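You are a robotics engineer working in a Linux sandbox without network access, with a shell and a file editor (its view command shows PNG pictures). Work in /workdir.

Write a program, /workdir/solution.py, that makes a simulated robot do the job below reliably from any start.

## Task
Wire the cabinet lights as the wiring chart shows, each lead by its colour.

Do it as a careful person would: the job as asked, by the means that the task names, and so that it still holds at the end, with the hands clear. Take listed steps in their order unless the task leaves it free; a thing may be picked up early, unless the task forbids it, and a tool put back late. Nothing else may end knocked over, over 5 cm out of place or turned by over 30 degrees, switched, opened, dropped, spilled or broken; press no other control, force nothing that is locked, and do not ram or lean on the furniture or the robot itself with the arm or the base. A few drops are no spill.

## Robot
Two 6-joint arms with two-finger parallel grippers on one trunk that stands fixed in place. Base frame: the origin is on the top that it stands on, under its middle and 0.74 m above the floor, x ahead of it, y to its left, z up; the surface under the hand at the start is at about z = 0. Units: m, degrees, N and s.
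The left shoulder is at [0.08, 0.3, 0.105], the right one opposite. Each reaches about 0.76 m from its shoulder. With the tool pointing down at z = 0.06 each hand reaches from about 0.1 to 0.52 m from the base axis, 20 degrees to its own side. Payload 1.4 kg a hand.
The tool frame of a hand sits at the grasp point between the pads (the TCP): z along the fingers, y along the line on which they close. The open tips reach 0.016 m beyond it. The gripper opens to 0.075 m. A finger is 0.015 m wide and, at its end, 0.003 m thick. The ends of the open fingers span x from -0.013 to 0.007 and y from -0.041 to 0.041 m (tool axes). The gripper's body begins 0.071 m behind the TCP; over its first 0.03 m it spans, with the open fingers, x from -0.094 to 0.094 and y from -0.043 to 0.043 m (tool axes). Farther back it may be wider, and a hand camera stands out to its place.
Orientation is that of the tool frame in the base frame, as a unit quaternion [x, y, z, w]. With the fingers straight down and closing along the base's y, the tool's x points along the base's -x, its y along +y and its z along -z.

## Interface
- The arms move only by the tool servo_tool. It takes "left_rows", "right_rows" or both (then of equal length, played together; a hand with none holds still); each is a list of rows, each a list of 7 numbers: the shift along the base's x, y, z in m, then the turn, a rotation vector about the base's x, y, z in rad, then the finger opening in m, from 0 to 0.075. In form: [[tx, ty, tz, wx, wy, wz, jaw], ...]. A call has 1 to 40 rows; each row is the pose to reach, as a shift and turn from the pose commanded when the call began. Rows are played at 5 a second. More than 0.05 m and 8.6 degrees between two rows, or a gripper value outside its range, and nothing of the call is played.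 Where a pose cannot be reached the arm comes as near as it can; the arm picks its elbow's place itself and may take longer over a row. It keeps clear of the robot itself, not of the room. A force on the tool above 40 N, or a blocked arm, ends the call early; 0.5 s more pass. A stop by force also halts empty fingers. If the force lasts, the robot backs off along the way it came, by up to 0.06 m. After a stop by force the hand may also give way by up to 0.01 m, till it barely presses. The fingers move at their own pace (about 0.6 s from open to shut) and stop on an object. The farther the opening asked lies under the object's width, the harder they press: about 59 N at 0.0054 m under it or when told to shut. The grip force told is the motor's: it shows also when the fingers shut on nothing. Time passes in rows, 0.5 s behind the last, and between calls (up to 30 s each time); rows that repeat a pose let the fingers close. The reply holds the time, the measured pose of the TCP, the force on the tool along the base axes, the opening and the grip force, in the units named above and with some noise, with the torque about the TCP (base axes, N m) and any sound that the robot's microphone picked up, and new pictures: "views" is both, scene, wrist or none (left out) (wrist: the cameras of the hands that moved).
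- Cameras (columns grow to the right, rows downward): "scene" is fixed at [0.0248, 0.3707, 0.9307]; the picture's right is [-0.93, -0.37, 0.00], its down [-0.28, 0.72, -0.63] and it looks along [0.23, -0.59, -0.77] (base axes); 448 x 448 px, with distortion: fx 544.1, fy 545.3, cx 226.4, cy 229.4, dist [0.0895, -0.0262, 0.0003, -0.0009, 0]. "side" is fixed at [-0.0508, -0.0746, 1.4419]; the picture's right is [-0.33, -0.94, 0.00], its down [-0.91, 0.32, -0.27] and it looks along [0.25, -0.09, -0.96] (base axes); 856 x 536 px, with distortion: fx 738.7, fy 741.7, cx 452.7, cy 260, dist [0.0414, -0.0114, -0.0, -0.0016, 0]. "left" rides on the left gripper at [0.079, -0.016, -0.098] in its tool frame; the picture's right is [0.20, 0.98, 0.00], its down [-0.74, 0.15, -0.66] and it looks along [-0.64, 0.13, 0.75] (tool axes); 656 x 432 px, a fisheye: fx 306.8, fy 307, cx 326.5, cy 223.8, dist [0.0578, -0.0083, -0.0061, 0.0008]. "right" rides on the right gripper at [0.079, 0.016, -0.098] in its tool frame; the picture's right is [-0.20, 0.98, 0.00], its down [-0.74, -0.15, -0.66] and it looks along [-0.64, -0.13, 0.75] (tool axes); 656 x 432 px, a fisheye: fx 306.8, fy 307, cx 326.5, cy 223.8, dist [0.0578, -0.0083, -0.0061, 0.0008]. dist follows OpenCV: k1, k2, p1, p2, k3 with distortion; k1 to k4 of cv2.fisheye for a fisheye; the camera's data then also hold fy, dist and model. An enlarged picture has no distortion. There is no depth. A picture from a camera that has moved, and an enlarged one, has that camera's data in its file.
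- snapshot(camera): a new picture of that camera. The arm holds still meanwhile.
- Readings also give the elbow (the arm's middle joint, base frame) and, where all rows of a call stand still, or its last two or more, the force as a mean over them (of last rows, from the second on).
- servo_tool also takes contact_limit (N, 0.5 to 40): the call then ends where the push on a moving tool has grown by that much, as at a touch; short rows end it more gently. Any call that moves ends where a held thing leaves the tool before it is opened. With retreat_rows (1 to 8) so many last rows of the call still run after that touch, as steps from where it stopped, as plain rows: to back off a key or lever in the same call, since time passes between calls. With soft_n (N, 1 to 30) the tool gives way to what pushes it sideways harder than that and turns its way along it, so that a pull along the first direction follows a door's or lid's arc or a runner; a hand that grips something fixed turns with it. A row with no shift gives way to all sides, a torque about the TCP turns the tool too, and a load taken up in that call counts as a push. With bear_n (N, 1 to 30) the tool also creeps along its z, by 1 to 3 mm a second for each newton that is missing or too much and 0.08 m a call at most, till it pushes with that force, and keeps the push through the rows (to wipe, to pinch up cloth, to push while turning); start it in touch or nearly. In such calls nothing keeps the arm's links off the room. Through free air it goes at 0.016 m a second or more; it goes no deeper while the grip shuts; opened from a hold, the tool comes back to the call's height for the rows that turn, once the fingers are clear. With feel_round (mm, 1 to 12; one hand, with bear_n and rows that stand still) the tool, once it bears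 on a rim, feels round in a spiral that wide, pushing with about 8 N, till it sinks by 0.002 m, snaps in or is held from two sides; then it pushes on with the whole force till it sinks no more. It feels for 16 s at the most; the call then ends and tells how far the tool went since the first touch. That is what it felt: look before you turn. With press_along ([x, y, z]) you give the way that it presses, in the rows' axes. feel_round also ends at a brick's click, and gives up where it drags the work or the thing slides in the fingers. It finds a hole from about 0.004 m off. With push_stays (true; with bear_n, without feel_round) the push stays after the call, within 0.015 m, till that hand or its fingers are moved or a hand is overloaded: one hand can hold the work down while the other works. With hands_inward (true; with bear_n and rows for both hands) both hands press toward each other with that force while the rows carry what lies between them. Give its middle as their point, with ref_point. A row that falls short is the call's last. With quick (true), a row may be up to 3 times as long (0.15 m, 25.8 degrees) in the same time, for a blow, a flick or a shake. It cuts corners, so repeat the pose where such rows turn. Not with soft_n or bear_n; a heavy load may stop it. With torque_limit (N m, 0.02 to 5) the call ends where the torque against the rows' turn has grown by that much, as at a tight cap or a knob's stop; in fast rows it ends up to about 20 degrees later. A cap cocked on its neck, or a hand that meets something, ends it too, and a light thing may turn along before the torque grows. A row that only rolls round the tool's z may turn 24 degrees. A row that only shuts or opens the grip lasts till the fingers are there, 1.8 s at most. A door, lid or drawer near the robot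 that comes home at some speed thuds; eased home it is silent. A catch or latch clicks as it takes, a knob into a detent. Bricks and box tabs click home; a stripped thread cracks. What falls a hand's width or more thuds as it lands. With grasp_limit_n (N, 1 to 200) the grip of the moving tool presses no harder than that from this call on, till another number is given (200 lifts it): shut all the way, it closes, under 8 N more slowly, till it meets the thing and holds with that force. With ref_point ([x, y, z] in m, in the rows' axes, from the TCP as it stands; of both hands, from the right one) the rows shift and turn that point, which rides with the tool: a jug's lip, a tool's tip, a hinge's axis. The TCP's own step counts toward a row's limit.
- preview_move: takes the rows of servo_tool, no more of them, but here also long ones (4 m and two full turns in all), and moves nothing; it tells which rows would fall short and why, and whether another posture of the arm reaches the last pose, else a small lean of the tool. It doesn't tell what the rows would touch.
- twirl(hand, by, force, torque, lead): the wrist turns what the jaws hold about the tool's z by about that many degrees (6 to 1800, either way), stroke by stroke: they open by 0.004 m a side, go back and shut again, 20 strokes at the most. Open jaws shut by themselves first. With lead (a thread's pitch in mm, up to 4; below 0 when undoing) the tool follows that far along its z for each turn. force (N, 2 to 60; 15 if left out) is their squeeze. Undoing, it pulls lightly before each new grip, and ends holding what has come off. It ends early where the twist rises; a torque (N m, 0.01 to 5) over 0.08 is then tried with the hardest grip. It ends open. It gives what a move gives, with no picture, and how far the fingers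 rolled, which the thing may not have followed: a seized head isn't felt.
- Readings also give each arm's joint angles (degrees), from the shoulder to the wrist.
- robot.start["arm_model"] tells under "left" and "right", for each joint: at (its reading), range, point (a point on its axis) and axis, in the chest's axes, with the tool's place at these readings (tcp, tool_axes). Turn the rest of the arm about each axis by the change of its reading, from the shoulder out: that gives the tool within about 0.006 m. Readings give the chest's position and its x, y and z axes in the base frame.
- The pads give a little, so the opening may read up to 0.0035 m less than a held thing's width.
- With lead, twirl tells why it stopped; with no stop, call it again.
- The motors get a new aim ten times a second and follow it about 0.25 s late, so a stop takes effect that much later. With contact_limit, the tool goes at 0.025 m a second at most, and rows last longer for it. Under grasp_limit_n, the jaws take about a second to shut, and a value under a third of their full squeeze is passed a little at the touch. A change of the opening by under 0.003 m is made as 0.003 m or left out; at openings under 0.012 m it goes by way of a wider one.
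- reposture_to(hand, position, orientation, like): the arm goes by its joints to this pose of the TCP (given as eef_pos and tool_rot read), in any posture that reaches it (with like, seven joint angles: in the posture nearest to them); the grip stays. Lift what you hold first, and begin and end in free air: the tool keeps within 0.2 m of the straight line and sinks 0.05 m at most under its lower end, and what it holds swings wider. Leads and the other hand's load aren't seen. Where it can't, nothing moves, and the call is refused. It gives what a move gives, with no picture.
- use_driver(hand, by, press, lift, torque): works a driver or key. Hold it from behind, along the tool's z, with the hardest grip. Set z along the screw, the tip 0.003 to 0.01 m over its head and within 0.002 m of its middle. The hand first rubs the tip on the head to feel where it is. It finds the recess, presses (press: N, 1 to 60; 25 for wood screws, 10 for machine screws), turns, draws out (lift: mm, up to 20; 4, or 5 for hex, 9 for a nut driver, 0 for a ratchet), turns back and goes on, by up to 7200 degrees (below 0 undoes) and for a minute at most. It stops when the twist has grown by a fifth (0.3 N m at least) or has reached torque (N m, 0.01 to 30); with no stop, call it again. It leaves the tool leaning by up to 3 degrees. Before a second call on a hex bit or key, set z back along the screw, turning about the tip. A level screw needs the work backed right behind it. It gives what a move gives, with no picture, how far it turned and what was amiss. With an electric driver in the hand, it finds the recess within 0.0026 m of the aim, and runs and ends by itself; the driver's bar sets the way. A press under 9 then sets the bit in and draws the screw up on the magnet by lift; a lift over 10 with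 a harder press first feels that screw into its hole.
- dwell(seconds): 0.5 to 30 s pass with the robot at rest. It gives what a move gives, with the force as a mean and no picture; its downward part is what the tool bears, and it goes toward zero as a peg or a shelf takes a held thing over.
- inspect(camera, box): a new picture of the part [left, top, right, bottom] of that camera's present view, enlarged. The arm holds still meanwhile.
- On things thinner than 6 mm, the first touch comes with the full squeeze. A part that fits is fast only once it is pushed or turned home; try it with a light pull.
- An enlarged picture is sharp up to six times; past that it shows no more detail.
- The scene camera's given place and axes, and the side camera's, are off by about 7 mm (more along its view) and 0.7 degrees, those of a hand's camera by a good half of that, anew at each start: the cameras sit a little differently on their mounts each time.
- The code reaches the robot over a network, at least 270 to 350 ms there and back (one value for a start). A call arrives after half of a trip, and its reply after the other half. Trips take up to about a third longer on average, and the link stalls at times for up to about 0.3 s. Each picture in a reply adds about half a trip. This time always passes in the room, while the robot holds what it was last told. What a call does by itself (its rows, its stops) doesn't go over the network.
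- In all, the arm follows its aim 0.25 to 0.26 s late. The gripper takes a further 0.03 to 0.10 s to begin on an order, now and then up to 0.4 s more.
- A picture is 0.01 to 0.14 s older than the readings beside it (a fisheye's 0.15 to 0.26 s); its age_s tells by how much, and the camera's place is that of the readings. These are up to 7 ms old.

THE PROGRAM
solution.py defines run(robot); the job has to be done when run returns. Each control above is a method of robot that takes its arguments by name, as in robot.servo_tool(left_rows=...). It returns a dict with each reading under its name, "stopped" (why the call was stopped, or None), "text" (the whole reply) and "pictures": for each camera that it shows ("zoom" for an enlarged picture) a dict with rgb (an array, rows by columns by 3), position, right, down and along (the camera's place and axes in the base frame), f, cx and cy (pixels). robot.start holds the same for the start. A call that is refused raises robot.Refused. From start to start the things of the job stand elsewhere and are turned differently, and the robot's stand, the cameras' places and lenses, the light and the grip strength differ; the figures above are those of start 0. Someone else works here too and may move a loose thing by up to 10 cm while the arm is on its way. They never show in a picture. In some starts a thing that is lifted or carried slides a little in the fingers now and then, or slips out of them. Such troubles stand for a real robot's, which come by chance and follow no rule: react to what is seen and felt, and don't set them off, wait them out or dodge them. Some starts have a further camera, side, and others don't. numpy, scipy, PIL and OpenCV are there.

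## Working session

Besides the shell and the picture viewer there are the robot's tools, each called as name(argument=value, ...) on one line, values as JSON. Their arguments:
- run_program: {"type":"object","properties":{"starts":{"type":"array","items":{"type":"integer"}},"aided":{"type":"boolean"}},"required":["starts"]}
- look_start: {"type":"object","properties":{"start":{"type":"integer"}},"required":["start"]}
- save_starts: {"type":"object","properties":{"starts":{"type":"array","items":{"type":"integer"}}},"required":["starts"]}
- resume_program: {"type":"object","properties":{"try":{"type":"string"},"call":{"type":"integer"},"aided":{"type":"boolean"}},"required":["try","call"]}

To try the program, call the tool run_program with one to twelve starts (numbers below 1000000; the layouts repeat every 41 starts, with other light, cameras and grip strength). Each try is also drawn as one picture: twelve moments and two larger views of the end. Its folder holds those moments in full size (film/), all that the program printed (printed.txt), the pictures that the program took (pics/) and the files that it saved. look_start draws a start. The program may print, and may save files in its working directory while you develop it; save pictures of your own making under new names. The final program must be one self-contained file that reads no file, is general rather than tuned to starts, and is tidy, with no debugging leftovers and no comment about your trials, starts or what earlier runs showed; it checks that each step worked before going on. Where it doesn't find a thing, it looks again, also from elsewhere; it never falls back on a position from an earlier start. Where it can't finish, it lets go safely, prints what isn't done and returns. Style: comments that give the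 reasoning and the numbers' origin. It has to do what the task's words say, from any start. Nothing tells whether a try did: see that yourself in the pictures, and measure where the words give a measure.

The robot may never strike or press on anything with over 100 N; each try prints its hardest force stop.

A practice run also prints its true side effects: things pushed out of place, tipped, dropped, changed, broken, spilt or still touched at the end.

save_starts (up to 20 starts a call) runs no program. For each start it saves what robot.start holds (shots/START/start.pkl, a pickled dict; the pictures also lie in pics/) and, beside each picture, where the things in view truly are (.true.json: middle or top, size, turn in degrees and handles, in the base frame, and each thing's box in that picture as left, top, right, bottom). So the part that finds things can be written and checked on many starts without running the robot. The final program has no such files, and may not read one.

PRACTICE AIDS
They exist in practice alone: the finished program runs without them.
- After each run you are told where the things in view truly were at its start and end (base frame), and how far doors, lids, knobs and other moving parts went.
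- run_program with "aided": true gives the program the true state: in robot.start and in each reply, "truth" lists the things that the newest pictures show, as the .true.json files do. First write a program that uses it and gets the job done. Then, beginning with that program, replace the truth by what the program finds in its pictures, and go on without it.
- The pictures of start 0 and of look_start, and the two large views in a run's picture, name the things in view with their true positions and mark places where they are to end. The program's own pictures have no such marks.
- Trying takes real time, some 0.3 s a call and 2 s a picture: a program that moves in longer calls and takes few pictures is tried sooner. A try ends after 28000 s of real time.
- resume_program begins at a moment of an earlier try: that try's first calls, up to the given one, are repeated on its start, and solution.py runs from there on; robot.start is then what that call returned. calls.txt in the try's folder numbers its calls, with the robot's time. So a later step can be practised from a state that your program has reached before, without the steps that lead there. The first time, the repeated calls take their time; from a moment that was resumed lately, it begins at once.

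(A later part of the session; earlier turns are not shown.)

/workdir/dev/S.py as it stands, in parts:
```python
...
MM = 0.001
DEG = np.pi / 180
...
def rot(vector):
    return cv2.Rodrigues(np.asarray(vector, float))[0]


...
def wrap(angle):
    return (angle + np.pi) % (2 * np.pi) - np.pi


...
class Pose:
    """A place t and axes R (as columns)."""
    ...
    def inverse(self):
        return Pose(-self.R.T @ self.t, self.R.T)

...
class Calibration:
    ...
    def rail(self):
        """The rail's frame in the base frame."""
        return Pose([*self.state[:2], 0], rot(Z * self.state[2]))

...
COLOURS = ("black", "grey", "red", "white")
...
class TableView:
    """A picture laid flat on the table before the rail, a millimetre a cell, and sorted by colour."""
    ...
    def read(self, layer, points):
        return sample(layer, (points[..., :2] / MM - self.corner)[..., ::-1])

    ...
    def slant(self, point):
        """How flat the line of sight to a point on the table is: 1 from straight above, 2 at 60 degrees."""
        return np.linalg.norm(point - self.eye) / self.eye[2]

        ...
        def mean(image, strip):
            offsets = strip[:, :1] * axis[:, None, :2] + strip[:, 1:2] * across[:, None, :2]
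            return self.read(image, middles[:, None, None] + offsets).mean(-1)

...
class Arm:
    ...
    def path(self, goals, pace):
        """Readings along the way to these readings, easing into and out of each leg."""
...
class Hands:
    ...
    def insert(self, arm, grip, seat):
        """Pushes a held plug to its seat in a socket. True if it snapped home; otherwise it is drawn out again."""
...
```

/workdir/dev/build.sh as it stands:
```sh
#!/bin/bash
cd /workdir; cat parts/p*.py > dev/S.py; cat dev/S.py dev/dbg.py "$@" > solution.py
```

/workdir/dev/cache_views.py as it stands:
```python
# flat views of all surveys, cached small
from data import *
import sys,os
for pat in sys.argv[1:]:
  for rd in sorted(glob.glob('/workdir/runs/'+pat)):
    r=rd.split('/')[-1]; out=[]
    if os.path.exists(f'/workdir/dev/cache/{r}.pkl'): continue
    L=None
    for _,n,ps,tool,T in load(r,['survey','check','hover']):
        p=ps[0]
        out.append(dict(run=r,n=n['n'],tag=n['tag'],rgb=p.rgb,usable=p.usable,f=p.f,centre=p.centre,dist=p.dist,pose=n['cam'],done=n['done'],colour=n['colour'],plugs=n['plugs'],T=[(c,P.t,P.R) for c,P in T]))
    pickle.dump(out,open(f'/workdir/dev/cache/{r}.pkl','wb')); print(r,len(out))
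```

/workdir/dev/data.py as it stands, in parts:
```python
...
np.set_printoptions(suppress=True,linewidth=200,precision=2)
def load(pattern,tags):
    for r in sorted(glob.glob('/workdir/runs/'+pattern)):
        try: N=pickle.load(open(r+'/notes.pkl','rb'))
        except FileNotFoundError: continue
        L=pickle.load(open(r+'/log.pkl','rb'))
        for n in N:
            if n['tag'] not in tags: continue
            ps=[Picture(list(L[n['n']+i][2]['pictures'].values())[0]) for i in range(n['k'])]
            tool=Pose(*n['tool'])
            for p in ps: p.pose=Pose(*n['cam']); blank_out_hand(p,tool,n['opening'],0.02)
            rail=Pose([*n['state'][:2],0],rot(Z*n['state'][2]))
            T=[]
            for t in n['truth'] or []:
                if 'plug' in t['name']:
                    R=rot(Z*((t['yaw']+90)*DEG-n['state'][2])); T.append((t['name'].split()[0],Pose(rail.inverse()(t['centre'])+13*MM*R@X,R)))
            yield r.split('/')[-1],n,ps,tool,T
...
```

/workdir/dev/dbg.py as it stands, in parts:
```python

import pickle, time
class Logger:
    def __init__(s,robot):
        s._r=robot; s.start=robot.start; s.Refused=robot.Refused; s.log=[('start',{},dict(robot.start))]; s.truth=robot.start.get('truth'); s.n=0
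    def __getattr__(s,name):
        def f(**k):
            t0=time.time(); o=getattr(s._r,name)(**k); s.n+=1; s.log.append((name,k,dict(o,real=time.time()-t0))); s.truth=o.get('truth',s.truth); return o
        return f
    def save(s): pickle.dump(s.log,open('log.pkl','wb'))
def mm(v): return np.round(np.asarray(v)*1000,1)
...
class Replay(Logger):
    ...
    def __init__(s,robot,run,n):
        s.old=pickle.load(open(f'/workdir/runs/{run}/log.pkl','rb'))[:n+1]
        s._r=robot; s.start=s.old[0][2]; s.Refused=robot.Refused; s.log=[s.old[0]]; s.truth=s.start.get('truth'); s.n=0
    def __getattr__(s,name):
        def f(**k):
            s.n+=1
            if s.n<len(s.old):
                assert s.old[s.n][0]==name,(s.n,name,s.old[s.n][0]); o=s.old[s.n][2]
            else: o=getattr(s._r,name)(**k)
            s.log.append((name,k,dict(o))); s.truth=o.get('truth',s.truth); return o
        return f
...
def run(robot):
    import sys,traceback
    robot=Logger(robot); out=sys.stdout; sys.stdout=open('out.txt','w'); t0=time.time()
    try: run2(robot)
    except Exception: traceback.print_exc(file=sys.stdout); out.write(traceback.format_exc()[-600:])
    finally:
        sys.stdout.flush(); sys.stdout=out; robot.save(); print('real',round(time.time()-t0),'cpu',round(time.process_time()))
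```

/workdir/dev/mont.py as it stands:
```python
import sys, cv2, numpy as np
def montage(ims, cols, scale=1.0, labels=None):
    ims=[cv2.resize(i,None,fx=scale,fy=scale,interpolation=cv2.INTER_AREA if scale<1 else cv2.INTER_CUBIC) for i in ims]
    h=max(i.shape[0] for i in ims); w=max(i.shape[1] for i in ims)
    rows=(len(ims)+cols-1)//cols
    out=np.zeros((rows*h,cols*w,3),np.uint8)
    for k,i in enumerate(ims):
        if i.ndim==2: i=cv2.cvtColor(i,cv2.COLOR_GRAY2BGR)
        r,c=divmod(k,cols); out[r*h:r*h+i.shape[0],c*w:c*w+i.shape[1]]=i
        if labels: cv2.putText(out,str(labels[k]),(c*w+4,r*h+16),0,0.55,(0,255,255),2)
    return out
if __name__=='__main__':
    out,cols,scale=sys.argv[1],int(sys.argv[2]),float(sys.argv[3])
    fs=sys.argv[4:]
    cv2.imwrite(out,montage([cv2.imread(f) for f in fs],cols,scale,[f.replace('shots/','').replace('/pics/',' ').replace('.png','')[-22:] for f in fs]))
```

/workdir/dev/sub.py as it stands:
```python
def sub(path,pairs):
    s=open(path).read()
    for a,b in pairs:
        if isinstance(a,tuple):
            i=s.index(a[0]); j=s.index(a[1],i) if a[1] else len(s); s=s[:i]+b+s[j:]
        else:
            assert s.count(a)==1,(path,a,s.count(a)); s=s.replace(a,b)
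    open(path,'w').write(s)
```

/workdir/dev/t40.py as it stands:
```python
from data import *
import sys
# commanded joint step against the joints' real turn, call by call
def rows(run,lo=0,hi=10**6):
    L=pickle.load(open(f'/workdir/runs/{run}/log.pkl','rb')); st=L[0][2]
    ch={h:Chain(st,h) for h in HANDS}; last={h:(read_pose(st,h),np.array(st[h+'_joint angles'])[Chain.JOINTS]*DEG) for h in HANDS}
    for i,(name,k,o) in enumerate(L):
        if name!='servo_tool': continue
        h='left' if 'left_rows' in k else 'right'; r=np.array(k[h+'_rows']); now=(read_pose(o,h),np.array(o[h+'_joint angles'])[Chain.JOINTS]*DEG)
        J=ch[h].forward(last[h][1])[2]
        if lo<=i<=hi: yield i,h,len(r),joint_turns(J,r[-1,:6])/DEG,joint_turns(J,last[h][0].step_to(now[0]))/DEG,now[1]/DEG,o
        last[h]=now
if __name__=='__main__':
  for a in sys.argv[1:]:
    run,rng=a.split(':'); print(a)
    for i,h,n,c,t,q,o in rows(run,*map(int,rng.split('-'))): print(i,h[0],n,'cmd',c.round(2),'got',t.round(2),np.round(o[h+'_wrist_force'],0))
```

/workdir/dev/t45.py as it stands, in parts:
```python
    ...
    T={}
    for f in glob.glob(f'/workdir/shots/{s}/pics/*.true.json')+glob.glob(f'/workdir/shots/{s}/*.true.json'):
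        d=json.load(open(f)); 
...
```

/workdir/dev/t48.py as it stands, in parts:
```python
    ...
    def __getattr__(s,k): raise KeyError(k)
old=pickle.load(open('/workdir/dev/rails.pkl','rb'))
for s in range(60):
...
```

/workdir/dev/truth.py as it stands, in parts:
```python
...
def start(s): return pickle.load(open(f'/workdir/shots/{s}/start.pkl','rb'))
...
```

```bash
cd /workdir && python - <<'E'
import sys; sys.path.insert(0,'dev')
from sub import sub
sub('dev/dbg.py',[("s.log=[('start',{},dict(robot.start))]; s.truth=robot.start.get('truth'); s.n=0\n    def __getattr__(s,name):\n        def f(**k):\n            t0","s.file=open('log.pkl','wb'); pickle.dump(('start',{},dict(robot.start)),s.file); s.truth=robot.start.get('truth'); s.n=0\n    def __getattr__(s,name):\n        def f(**k):\n            if s.n>LIMIT: raise SystemError('call limit')\n            t0"),
("s.log.append((name,k,dict(o,real=time.time()-t0)))","pickle.dump((name,k,dict(o,real=time.time()-t0)),s.file)"),
("def save(s): pickle.dump(s.log,open('log.pkl','wb'))","def save(s): s.file.close()"),
("import pickle, time\n","""import pickle, time, resource
LIMIT=750
def read_log(run):
    f=open(f'/workdir/runs/{run}/log.pkl','rb'); L=pickle.load(f)
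    if isinstance(L,list): return L
    L=[L]
    while True:
        try: L.append(pickle.load(f))
        except Exception: return L
"""),
("pickle.load(open(f'/workdir/runs/{run}/log.pkl','rb'))[:n+1]","read_log(run)[:n+1]"),
("sys.stdout=open('out.txt','w')","sys.stdout=open('out.txt','w',buffering=1)"),
("round(time.process_time()))","round(time.process_time()),'MB',resource.getrusage(0).ru_maxrss//1000)")])
s=open('dev/dbg.py').read(); rl=s[s.index('def read_log'):s.index('class Logger')]
sub('dev/data.py',[("def load(pattern",rl+"def load(pattern"),("L=pickle.load(open(r+'/log.pkl','rb'))","L=read_log(r.split('/')[-1])")])
sub('dev/t40.py',[("pickle.load(open(f'/workdir/runs/{run}/log.pkl','rb'))","read_log(run)")])
E
grep -l "log.pkl" dev/t4[0-9].py dev/cache_views.py dev/t3[0-9].py; rm -rf runs/025_start{10,2,8,11,13,17}; python dev/t32.py 6 280 025_start4:1-400:survey,pinch,check,wide >/dev/null; python - <<'E'
import sys; sys.path.insert(0,'dev')
E
python dev/t32.py 6 280 025_start4:195-400:survey,pinch,check,wide
```

```text
dev/t42.py
dev/t43.py
dev/t31.py
24
```

View /workdir/dev/m.png

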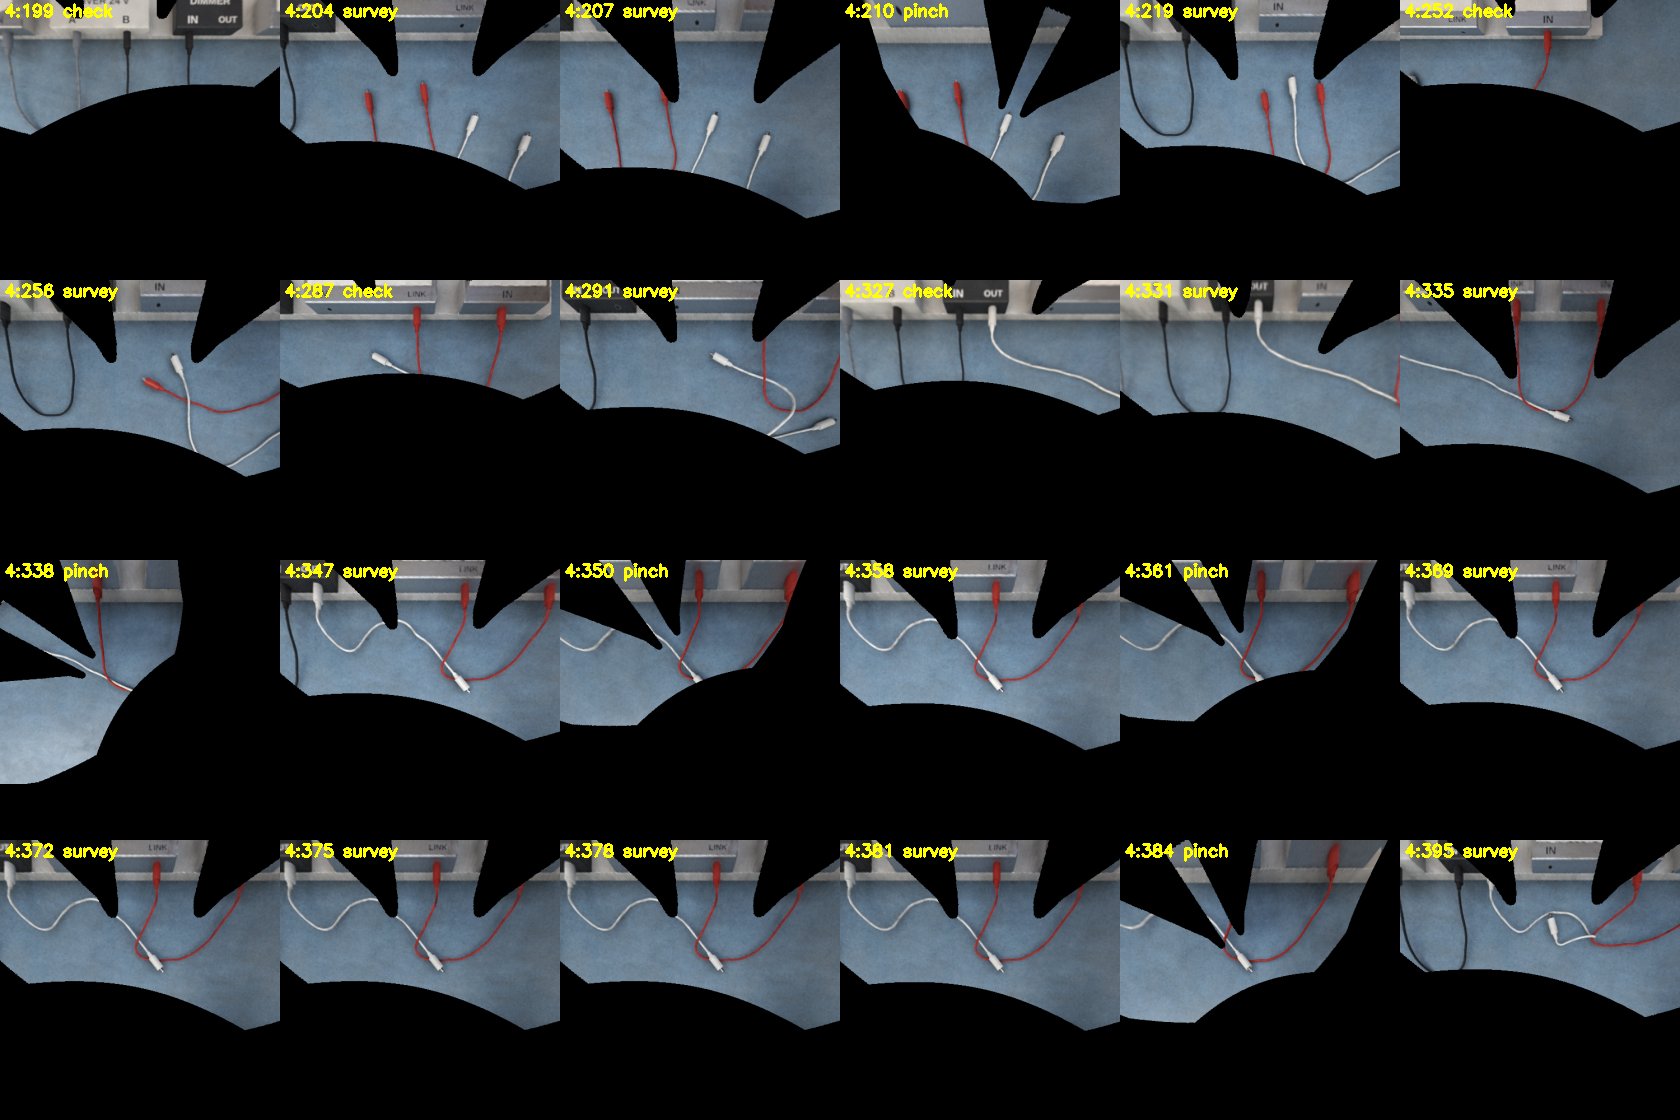

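View /workdir/runs/025_start4/film.png

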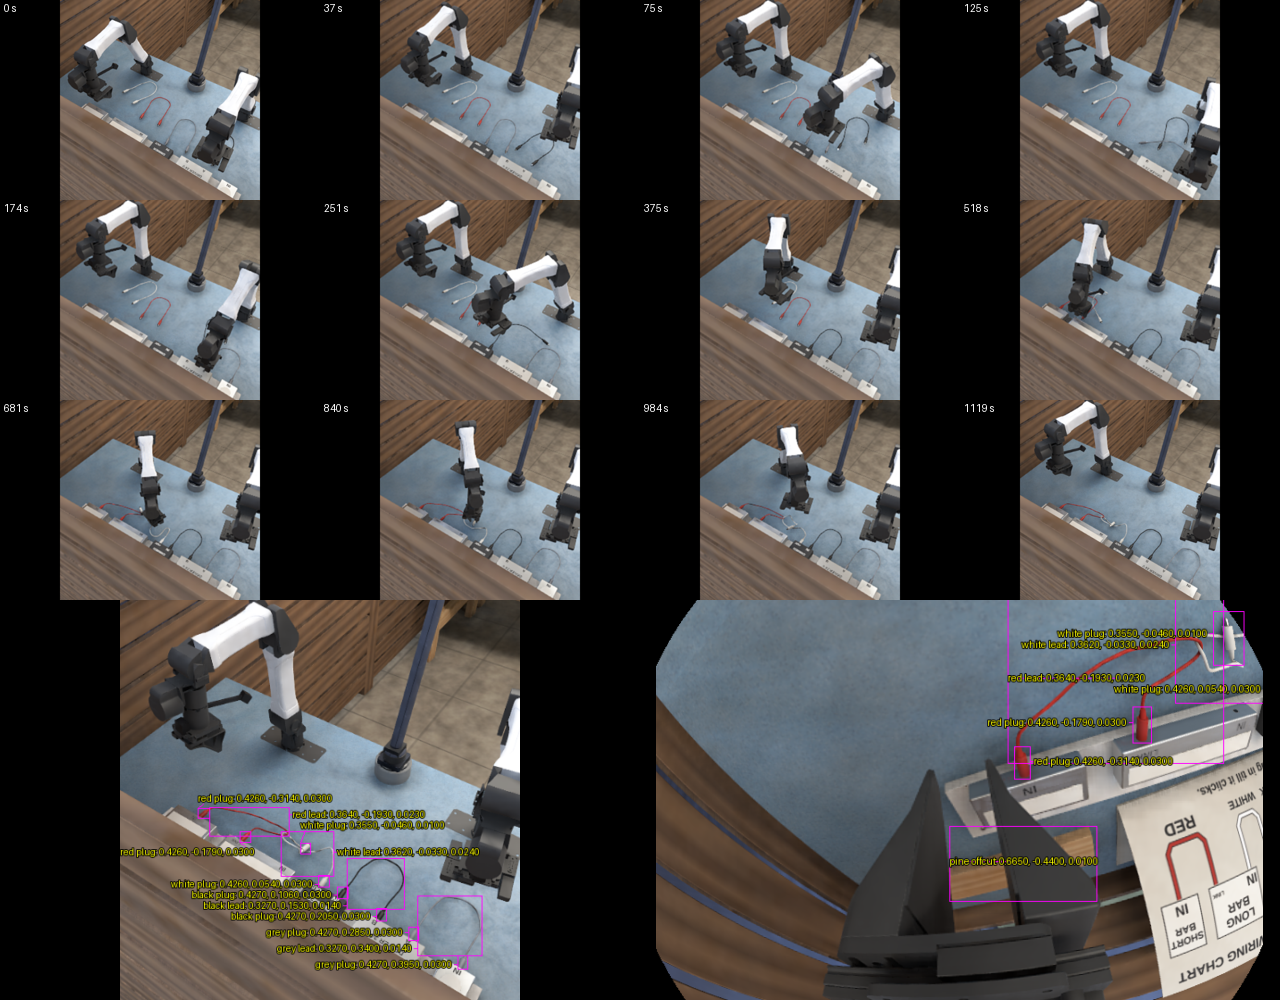

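```bash
cd /workdir && cat > dev/t49.py <<'E'
from data import *
import json
rails=pickle.load(open('/workdir/dev/rails.pkl','rb'))
col=dict(black=(0,0,0),grey=(140,140,140),red=(0,0,230),white=(255,255,255))
def layout(s):
    st=np.array(rails[s][:3] if s!=34 else (0.39,-0.28,0)); rail=Pose([*st[:2],0],rot(Z*st[2])).inverse(); out={c:[] for c in col}
    for f in glob.glob(f'/workdir/shots/{s}/pics/*.true.json')+glob.glob(f'/workdir/shots/{s+41}/pics/*.true.json'):
        for t in json.load(open(f))['things']:
            if 'plug' in t['name']:
                c=t['name'].split()[0]; m=rail(t['centre']); h=wrap((t['yaw']+90)*DEG-st[2]); h=h if abs(h)<np.pi/2 else wrap(h+np.pi)
                if all(np.linalg.norm(m-o[0])>0.02 for o in out[c]): out[c].append((m,h))
    return out
if __name__=='__main__':
  ims=[]
  for s in range(41):
    im=np.full((130,320,3),(200,165,120),np.uint8); px=lambda p:(int(160-p[1]*330),int(12-p[0]*330))
    for c,ys in dict(grey=(375,264),black=(184,85),white=(34,-60),red=(-200,-335)).items():
        cv2.rectangle(im,px((0.02,ys[0]*MM)),px((0,ys[1]*MM)),col[c],-1)
        cv2.rectangle(im,px((0,ys[0]*MM)),px((-0.17,ys[1]*MM)),(180,145,100),1)
    for c,ps in layout(s).items():
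        for m,h in ps:
            d=np.array([np.cos(h),np.sin(h),0]); cv2.line(im,px(m+0.02*d),px(m-0.013*d),col[c],3)
        if len(ps)==2:
            (a,ha),(b,hb)=ps; da,db=[np.array([np.cos(h),np.sin(h),0]) for h in (ha,hb)]
            mid=(a+b)/2-0.1*(da+db)/2; r=(a-b)/2; pts=[a]+[mid+r*np.cos(t)-np.linalg.norm(r)*np.sin(t)*da for t in np.linspace(0,np.pi,12)]+[b]
            cv2.polylines(im,[np.array([px(p) for p in pts])],False,col[c],1,cv2.LINE_AA)
    cv2.putText(im,str(s),(2,125),0,0.5,(0,255,255),2); im[-1]=0; im[:,-1]=0; ims.append(im)
  ims+=[ims[0]*0]*4
  cv2.imwrite('/workdir/dev/m.png',np.concatenate([np.concatenate(ims[i:i+5],1) for i in range(0,45,5)]))
E
cd dev && python t49.py
```

```text
Traceback (most recent call last):
  File "/workdir/dev/t49.py", line 20, in <module>
    for c,ps in layout(s).items():
                ~~~~~~^^^
  File "/workdir/dev/t49.py", line 6, in layout
    st=np.array(rails[s][:3] if s!=34 else (0.39,-0.28,0)); rail=Pose([*st[:2],0],rot(Z*st[2])).inverse(); out={c:[] for c in col}
ValueError: setting an array element with a sequence. The requested array has an inhomogeneous shape after 1 dimensions. The detected shape was (2,) + inhomogeneous part.
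```

View /workdir/dev/m.png

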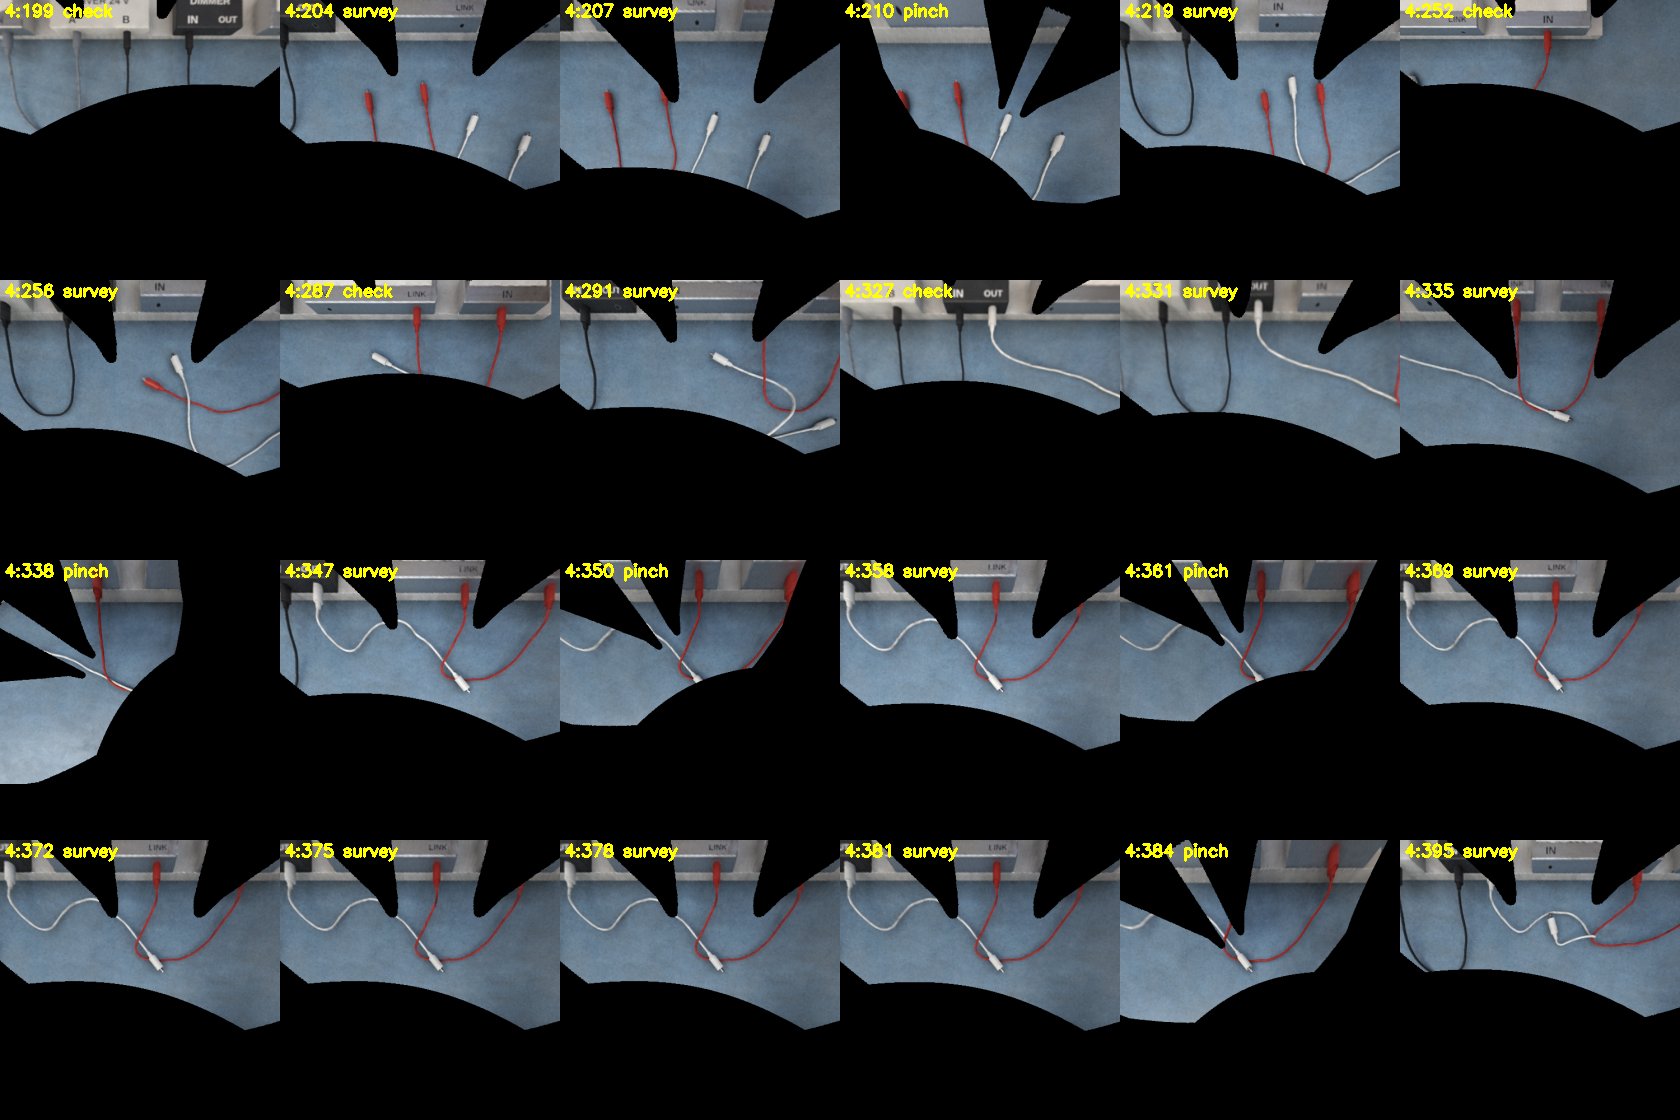

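```bash
cd /workdir/dev && sed -i 's/rails\[s\]\[:3\]/rails[s][0]/' t49.py && python -c "
import pickle; print(pickle.load(open('rails.pkl','rb'))[0])" && python t49.py && echo ok
```

```text
(array([ 0.43700424, -0.28447363,  0.01935122]), True)
ok
```

View /workdir/dev/m.png

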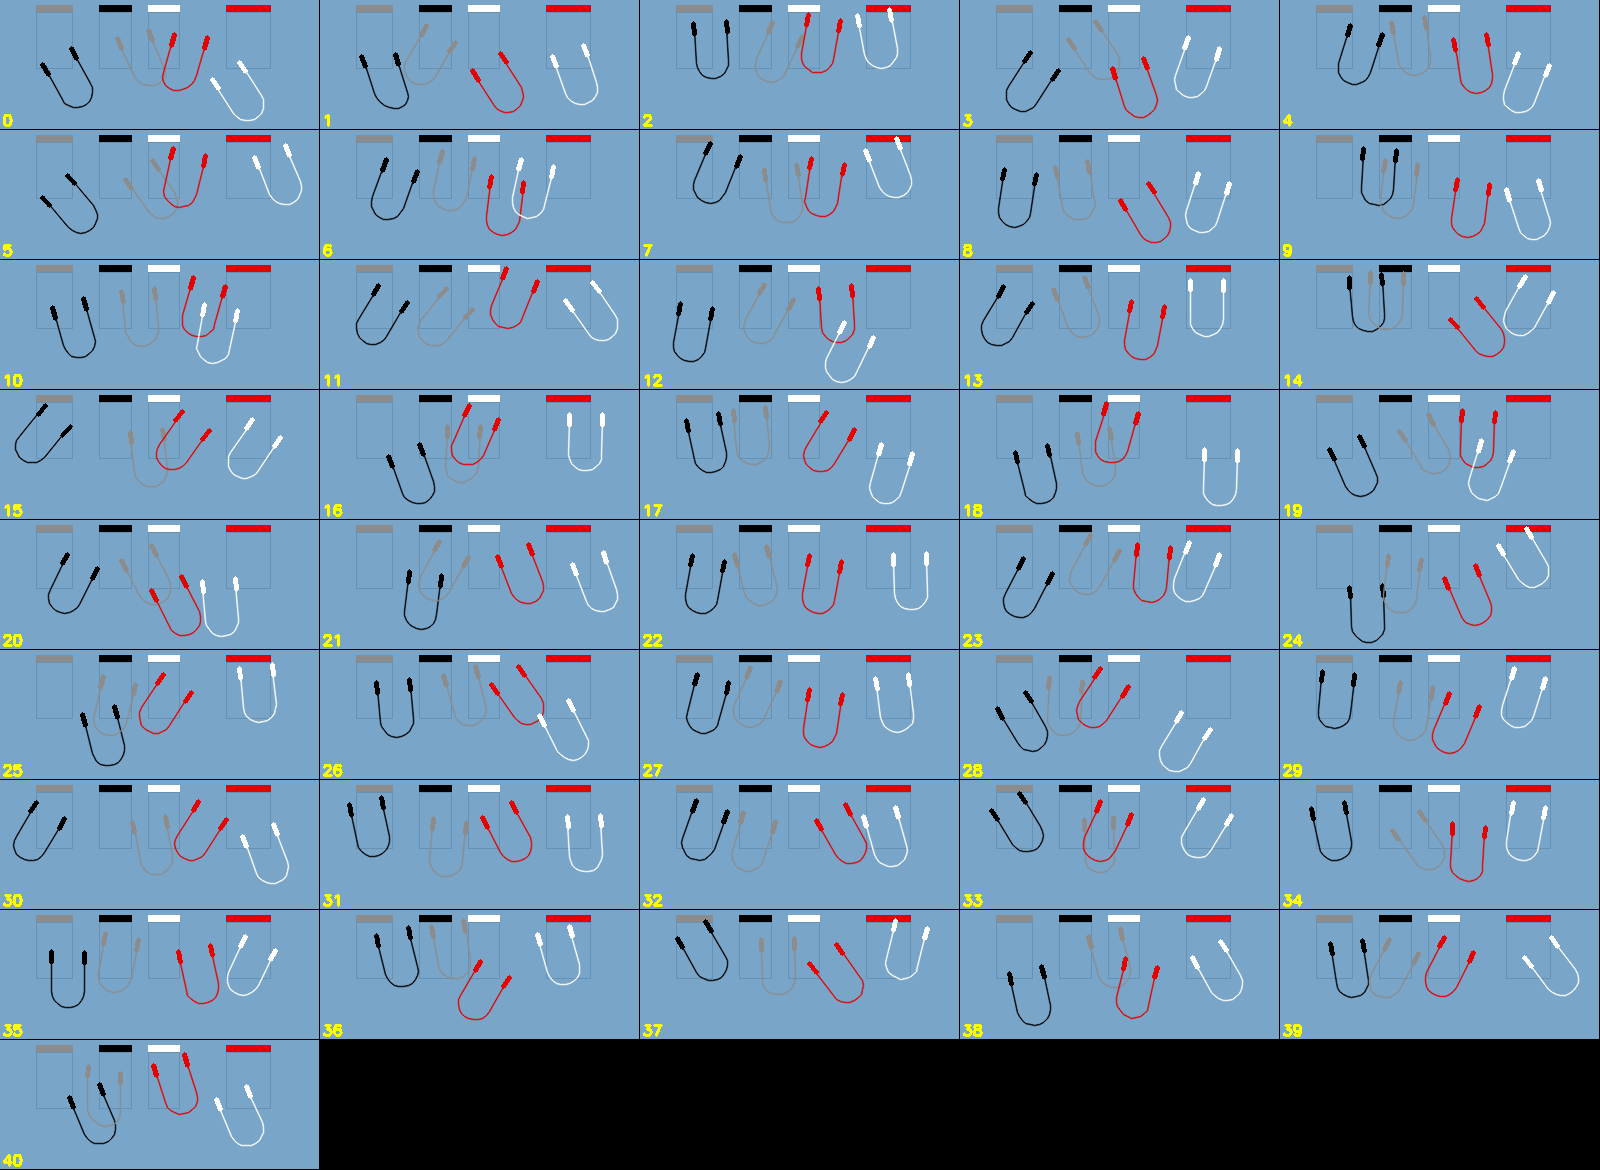

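```bash
cd /workdir && grep -h -B5 "SETBACK.*shut on" runs/025*/out.txt runs/022*/out.txt | grep -E "shut|glide|pinch" | cut -c1-90; echo; grep -h -A8 -E "^(draw|aside)" runs/025*/out.txt | grep "  shut" | awk '{printf "%.1f ", $2*1000}'; echo; sed -n '/^draw 336/,/^aside 382/p' runs/025_start4/out.txt | cut -c1-200 | grep -v glide | head -50
```

```text
  pinch 350 1.0 [1.]
  glide 351 [ 0.7  1.6 -6.7]
  glide 352 [ 0.7 -0.3 -0.6]
  shut 0.0014
SETBACK 353 Setback: the fingers did not shut on what they should.
  pinch 361 1.0 [1.]
  glide 362 [ 0.2  1.4 -6.4]
  glide 363 [-0.6  0.7 -0.5]
  shut 0.0009
SETBACK 364 Setback: the fingers did not shut on what they should.
  pinch 846 0.98 [1.]
  glide 847 [ 1.2  0.6 -5. ]
  glide 848 [-1.  -0.5 -2.2]
  glide 849 [0.8 1.2 0.2]
  shut 0.0014
SETBACK 850 Setback: the fingers did not shut on what they should.
  pinch 100 0.86 [1.]
  glide 101 [-0.1 -1.6 -4.6]
  glide 102 [ 1.3 -0.4 -0.8]
  shut 0.0013
SETBACK 103 Setback: the fingers did not shut on what they should.

11.4 3.0 2.9 11.8 11.6 3.0 3.0 11.6 11.6 11.5 4.7 11.5 3.1 11.5 11.6 2.7 11.7 11.5 11.3 3.0 1.4 0.9 5.3 12.0 8.5 11.7 11.7 12.0 3.0 11.2 11.6 11.8 11.6 1.4 1.6 11.6 3.0 11.4 5.6 
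draw 336 white [-179.4 -288.5] crossed 18 hold 23 0.028 right to [-81.  -72.1] 0.0
  pinch 338 1.0 [1.]
  shut 0.003
  costs [('white', 0, False)]
plugs 347 white [(0.98, -163.0, -213.0, -141)]
  crossed white [(12, 'red'), (13, 'red')] 36
draw 348 white [-163.1 -212.9] crossed 13 hold 18 0.028 right to [-49.9 -68.2] 25.0
  pinch 350 1.0 [1.]
  shut 0.0014
SETBACK 353 Setback: the fingers did not shut on what they should.
  costs [('white', 0, False)]
plugs 358 white [(0.98, -162.0, -211.0, -144)]
  crossed white [(13, 'red')] 24
draw 359 white [-161.9 -210.6] crossed 13 hold 18 0.028 right to [-42.6 -70.4] 25.0
  pinch 361 1.0 [1.]
  shut 0.0009
SETBACK 364 Setback: the fingers did not shut on what they should.
  costs [('white', 0, False)]
plugs 369 white [(0.98, -160.0, -211.0, -141)]
SETBACK 369 Setback: no hand reaches a white plug.
  costs [('white', 0, False)]
plugs 372 white [(0.98, -160.0, -211.0, -141)]
SETBACK 372 Setback: no hand reaches a white plug.
  costs [('white', 0, False)]
plugs 375 white [(0.98, -161.0, -210.0, -144)]
SETBACK 375 Setback: no hand reaches a white plug.
  costs [('white', 0, False)]
plugs 378 white [(0.98, -161.0, -211.0, -141)]
SETBACK 378 Setback: no hand reaches a white plug.
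  costs [('white', 0, False)]
plugs 381 white [(0.98, -161.0, -210.0, -144)]
aside 382 white None [-160.8 -209.6] hold 8 0.028 right 180.0 to 3 [-68.2 -75.1] -25.0 False
```

```bash
cd /workdir && grep -m2 costs runs/025_start{18,3,15,9}/out.txt; cat > dev/t50.py <<'E'
from data import *
from mont import montage
import sys
def over(view):
    found=[]
    wide={c:cv2.dilate(m,np.ones((3,3))) for c,m in view.maps.items()}
    for low in COLOURS:
        cells=np.argwhere((view.maps[low]<0.4)&(cv2.dilate(view.maps[low],np.ones((21,21)))>0.6)&(view.seen>0))[::2]
        P=np.c_[(cells+view.corner)*MM,0*cells[:,0]]
        if not len(P): continue
        U=np.array([rot(Z*a*DEG)@X for a in range(0,180,10)])
        def thru(layer,P,ds): return np.min([view.read(layer,P[:,None]+s*d*MM*U) for d in ds for s in (-1,1)],0).max(1)
        P=P[thru(view.maps[low],P,(10,14,18))>0.5]
        for top in COLOURS:
            if top!=low and len(P):
                ok=thru(wide[top],P,(10,14))>0.5
                if ok.any(): found.append((top,low,P[ok].mean(0),ok.sum()))
    return found
ims=[];lab=[]
for r,n,ps,tool,T in load(sys.argv[1],['survey']):
    if n['n']>36: continue
    v=TableView(ps[0])
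    for t,l,p,c in over(v):
        im=top(ps[0],cell=0.3*MM,xs=(p[0]-0.024,p[0]+0.024),ys=(p[1]-0.024,p[1]+0.024))[::-1,::-1,::-1]
        ims.append(im[:160,:160].copy()); lab.append(f"{r.split('start')[1]}:{n['n']} {t[0]}/{l[0]} {c} {v.slant(p):.1f}")
print(lab); cv2.imwrite('/workdir/dev/m.png',montage(ims[:60],10,1,lab))
E
cd dev; time python t50.py '02[125]*'
```

```text
runs/025_start18/out.txt:  costs [('black', 2, False), ('grey', 1, False), ('red', 2, False), ('white', 3, False)]
runs/025_start18/out.txt:  costs [('black', 2, False), ('grey', 0, False), ('red', 2, False), ('white', 3, False)]
runs/025_start3/out.txt:  costs [('black', 2, False), ('grey', 1, False), ('red', 2, False), ('white', 2, False)]
runs/025_start3/out.txt:  costs [('black', 2, False), ('grey', 0, False), ('red', 2, False), ('white', 2, False)]
runs/025_start15/out.txt:  costs [('black', 2, False), ('grey', 2, True), ('red', 2, False), ('white', 2, False)]
runs/025_start15/out.txt:  costs [('black', 0, False), ('grey', 2, False), ('red', 2, False), ('white', 3, False)]
runs/025_start9/out.txt:  costs [('black', 2, True), ('grey', 1, False), ('red', 2, False), ('white', 1, False)]
runs/025_start9/out.txt:  costs [('black', 2, False), ('grey', 0, False), ('red', 2, False), ('white', 1, False)]
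['0:10 r/g 5 1.2', '0:10 g/r 14 1.2', '1:13 g/w 1 1.5', '14:5 b/g 3 1.2', '16:8 r/g 2 1.1', '16:8 g/r 4 1.1', '16:13 g/r 2 1.1', '16:13 g/w 4 1.6', '16:17 g/w 1 1.1', '25:13 g/w 7 1.6', '5:8 r/g 2 1.2', '5:8 g/r 3 1.2', '5:13 r/g 3 1.1', '5:13 g/r 3 1.1', '5:16 g/w 1 1.2', '5:34 b/r 1 1.5', '7:35 g/b 6 1.0', '7:35 b/g 4 1.0', '0:10 r/g 5 1.2', '0:10 g/r 13 1.2', '0:35 r/g 9 1.6', '0:35 g/r 13 1.6', '14:5 b/g 3 1.2', '14:14 r/b 1 1.0', '14:14 g/w 1 1.5', '18:8 b/r 1 1.1', '18:13 b/r 3 1.2', '18:24 g/r 1 1.6', '34:10 g/r 1 1.7', '34:13 w/g 5 1.5', '34:13 g/w 3 1.5', '40:5 g/r 3 1.8', '40:14 g/w 1 1.4', '40:33 r/g 4 1.7', '40:33 g/r 8 1.7', '40:36 r/g 2 1.7', '40:36 g/r 3 1.7', '5:8 r/g 3 1.2', '5:8 g/r 1 1.2', '5:13 r/g 1 1.1', '5:13 g/r 1 1.1', '5:13 g/w 1 1.8', '5:22 r/g 2 1.1', '5:22 g/r 1 1.1', '6:8 g/w 2 1.7', '6:36 g/w 3 1.6', '9:5 g/b 54 1.2', '9:5 b/g 130 1.1', '9:5 g/w 1 1.3', '9:8 b/g 1 1.1', '15:25 r/g 17 1.8', '15:25 g/r 5 1.9', '18:8 r/g 4 1.7', '18:11 r/g 5 1.2', '18:23 g/b 3 1.4', '18:23 b/g 46 1.3', '18:23 r/g 6 1.2', '18:23 w/g 1 1.4', '18:23 g/r 1 1.2', '3:11 g/b 3 1.3', '3:22 g/b 10 1.5', '3:22 r/g 2 1.2', '3:25 g/w 3 1.3', '34:13 g/b 1 1.4', '34:18 g/b 5 1.4', '34:18 r/g 1 1.5', '34:24 g/w 1 1.4', '34:30 r/g 1 1.7', '34:30 g/r 1 1.7', '34:33 g/w 2 1.2', '4:12 g/b 1 1.3', '4:12 g/r 3 1.7', '4:23 g/b 2 1.4', '9:5 g/b 46 1.1', '9:5 b/g 70 1.1', '9:5 g/w 2 1.2', '9:21 g/b 37 1.8', '9:21 w/b 1 1.6', '9:21 b/g 6 1.6', '9:26 g/b 3 2.0', '9:26 b/g 10 1.4', '9:26 w/g 17 1.2']
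real	0m49.213s
user	0m47.051s
sys	0m2.201s
```

```bash
cd /workdir; ls; ls dev parts; wc -l parts/*.py; cat dev/build.sh; free -m
```

```text
dev
parts
pics
runs
shots
solution.py
start0
dev:
G.pkl
G2.pkl
S.py
ba.py
ba2.py
ba3.py
build.sh
cache
cache_views.py
cam.py
data.py
dbg.py
e1.py
e10.py
e11.py
e2.py
e3.py
e4.py
e5.py
e6.py
e7.py
e8.py
e9.py
edit1.py
edit2.py
edit3.py
ev.sh
full.py
kin.py
lib0.py
m.png
m2.png
mont.py
names.py
nudges.pkl
parts_019
parts_020
parts_021
parts_022
pre.py
rails.pkl
show.py
sub.py
t1.py
t10.py
t11.py
t12.py
t13.py
t14.py
t15.py
t16.py
t17.py
t18.py
t19.py
t2.py
t20.py
t21.py
t22.py
t23.py
t24.py
t25.py
t26.py
t27.py
t3.py
t30.py
t31.py
t32.py
t33.py
t34.py
t35.py
t36.py
t37.py
t38.py
t39.py
t4.py
t40.py
t41.py
t42.py
t43.py
t44.py
t45.py
t46.py
t47.py
t48.py
t49.py
t5.py
t50.py
t6.py
t7.py
t8.py
t9.py
truth.py
x.pkl

parts:
p0_head.py
p1_geom.py
p2a_calib.py
p2b_fit.py
p3_rail.py
p4_plug.py
p5_chart.py
p6_arm.py
p7_grip.py
p8_bench.py
p9_job.py
    15 parts/p0_head.py
   141 parts/p1_geom.py
   179 parts/p2a_calib.py
    82 parts/p2b_fit.py
   129 parts/p3_rail.py
   252 parts/p4_plug.py
    37 parts/p5_chart.py
   246 parts/p6_arm.py
    66 parts/p7_grip.py
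   252 parts/p8_bench.py
   553 parts/p9_job.py
  1952 total
#!/bin/bash
cd /workdir; cat parts/p*.py > dev/S.py; cat dev/S.py dev/dbg.py "$@" > solution.py
               total        used        free      shared  buff/cache   available
Mem:            3984         342        1551          13        2320        3642
Swap:              0           0           0
```

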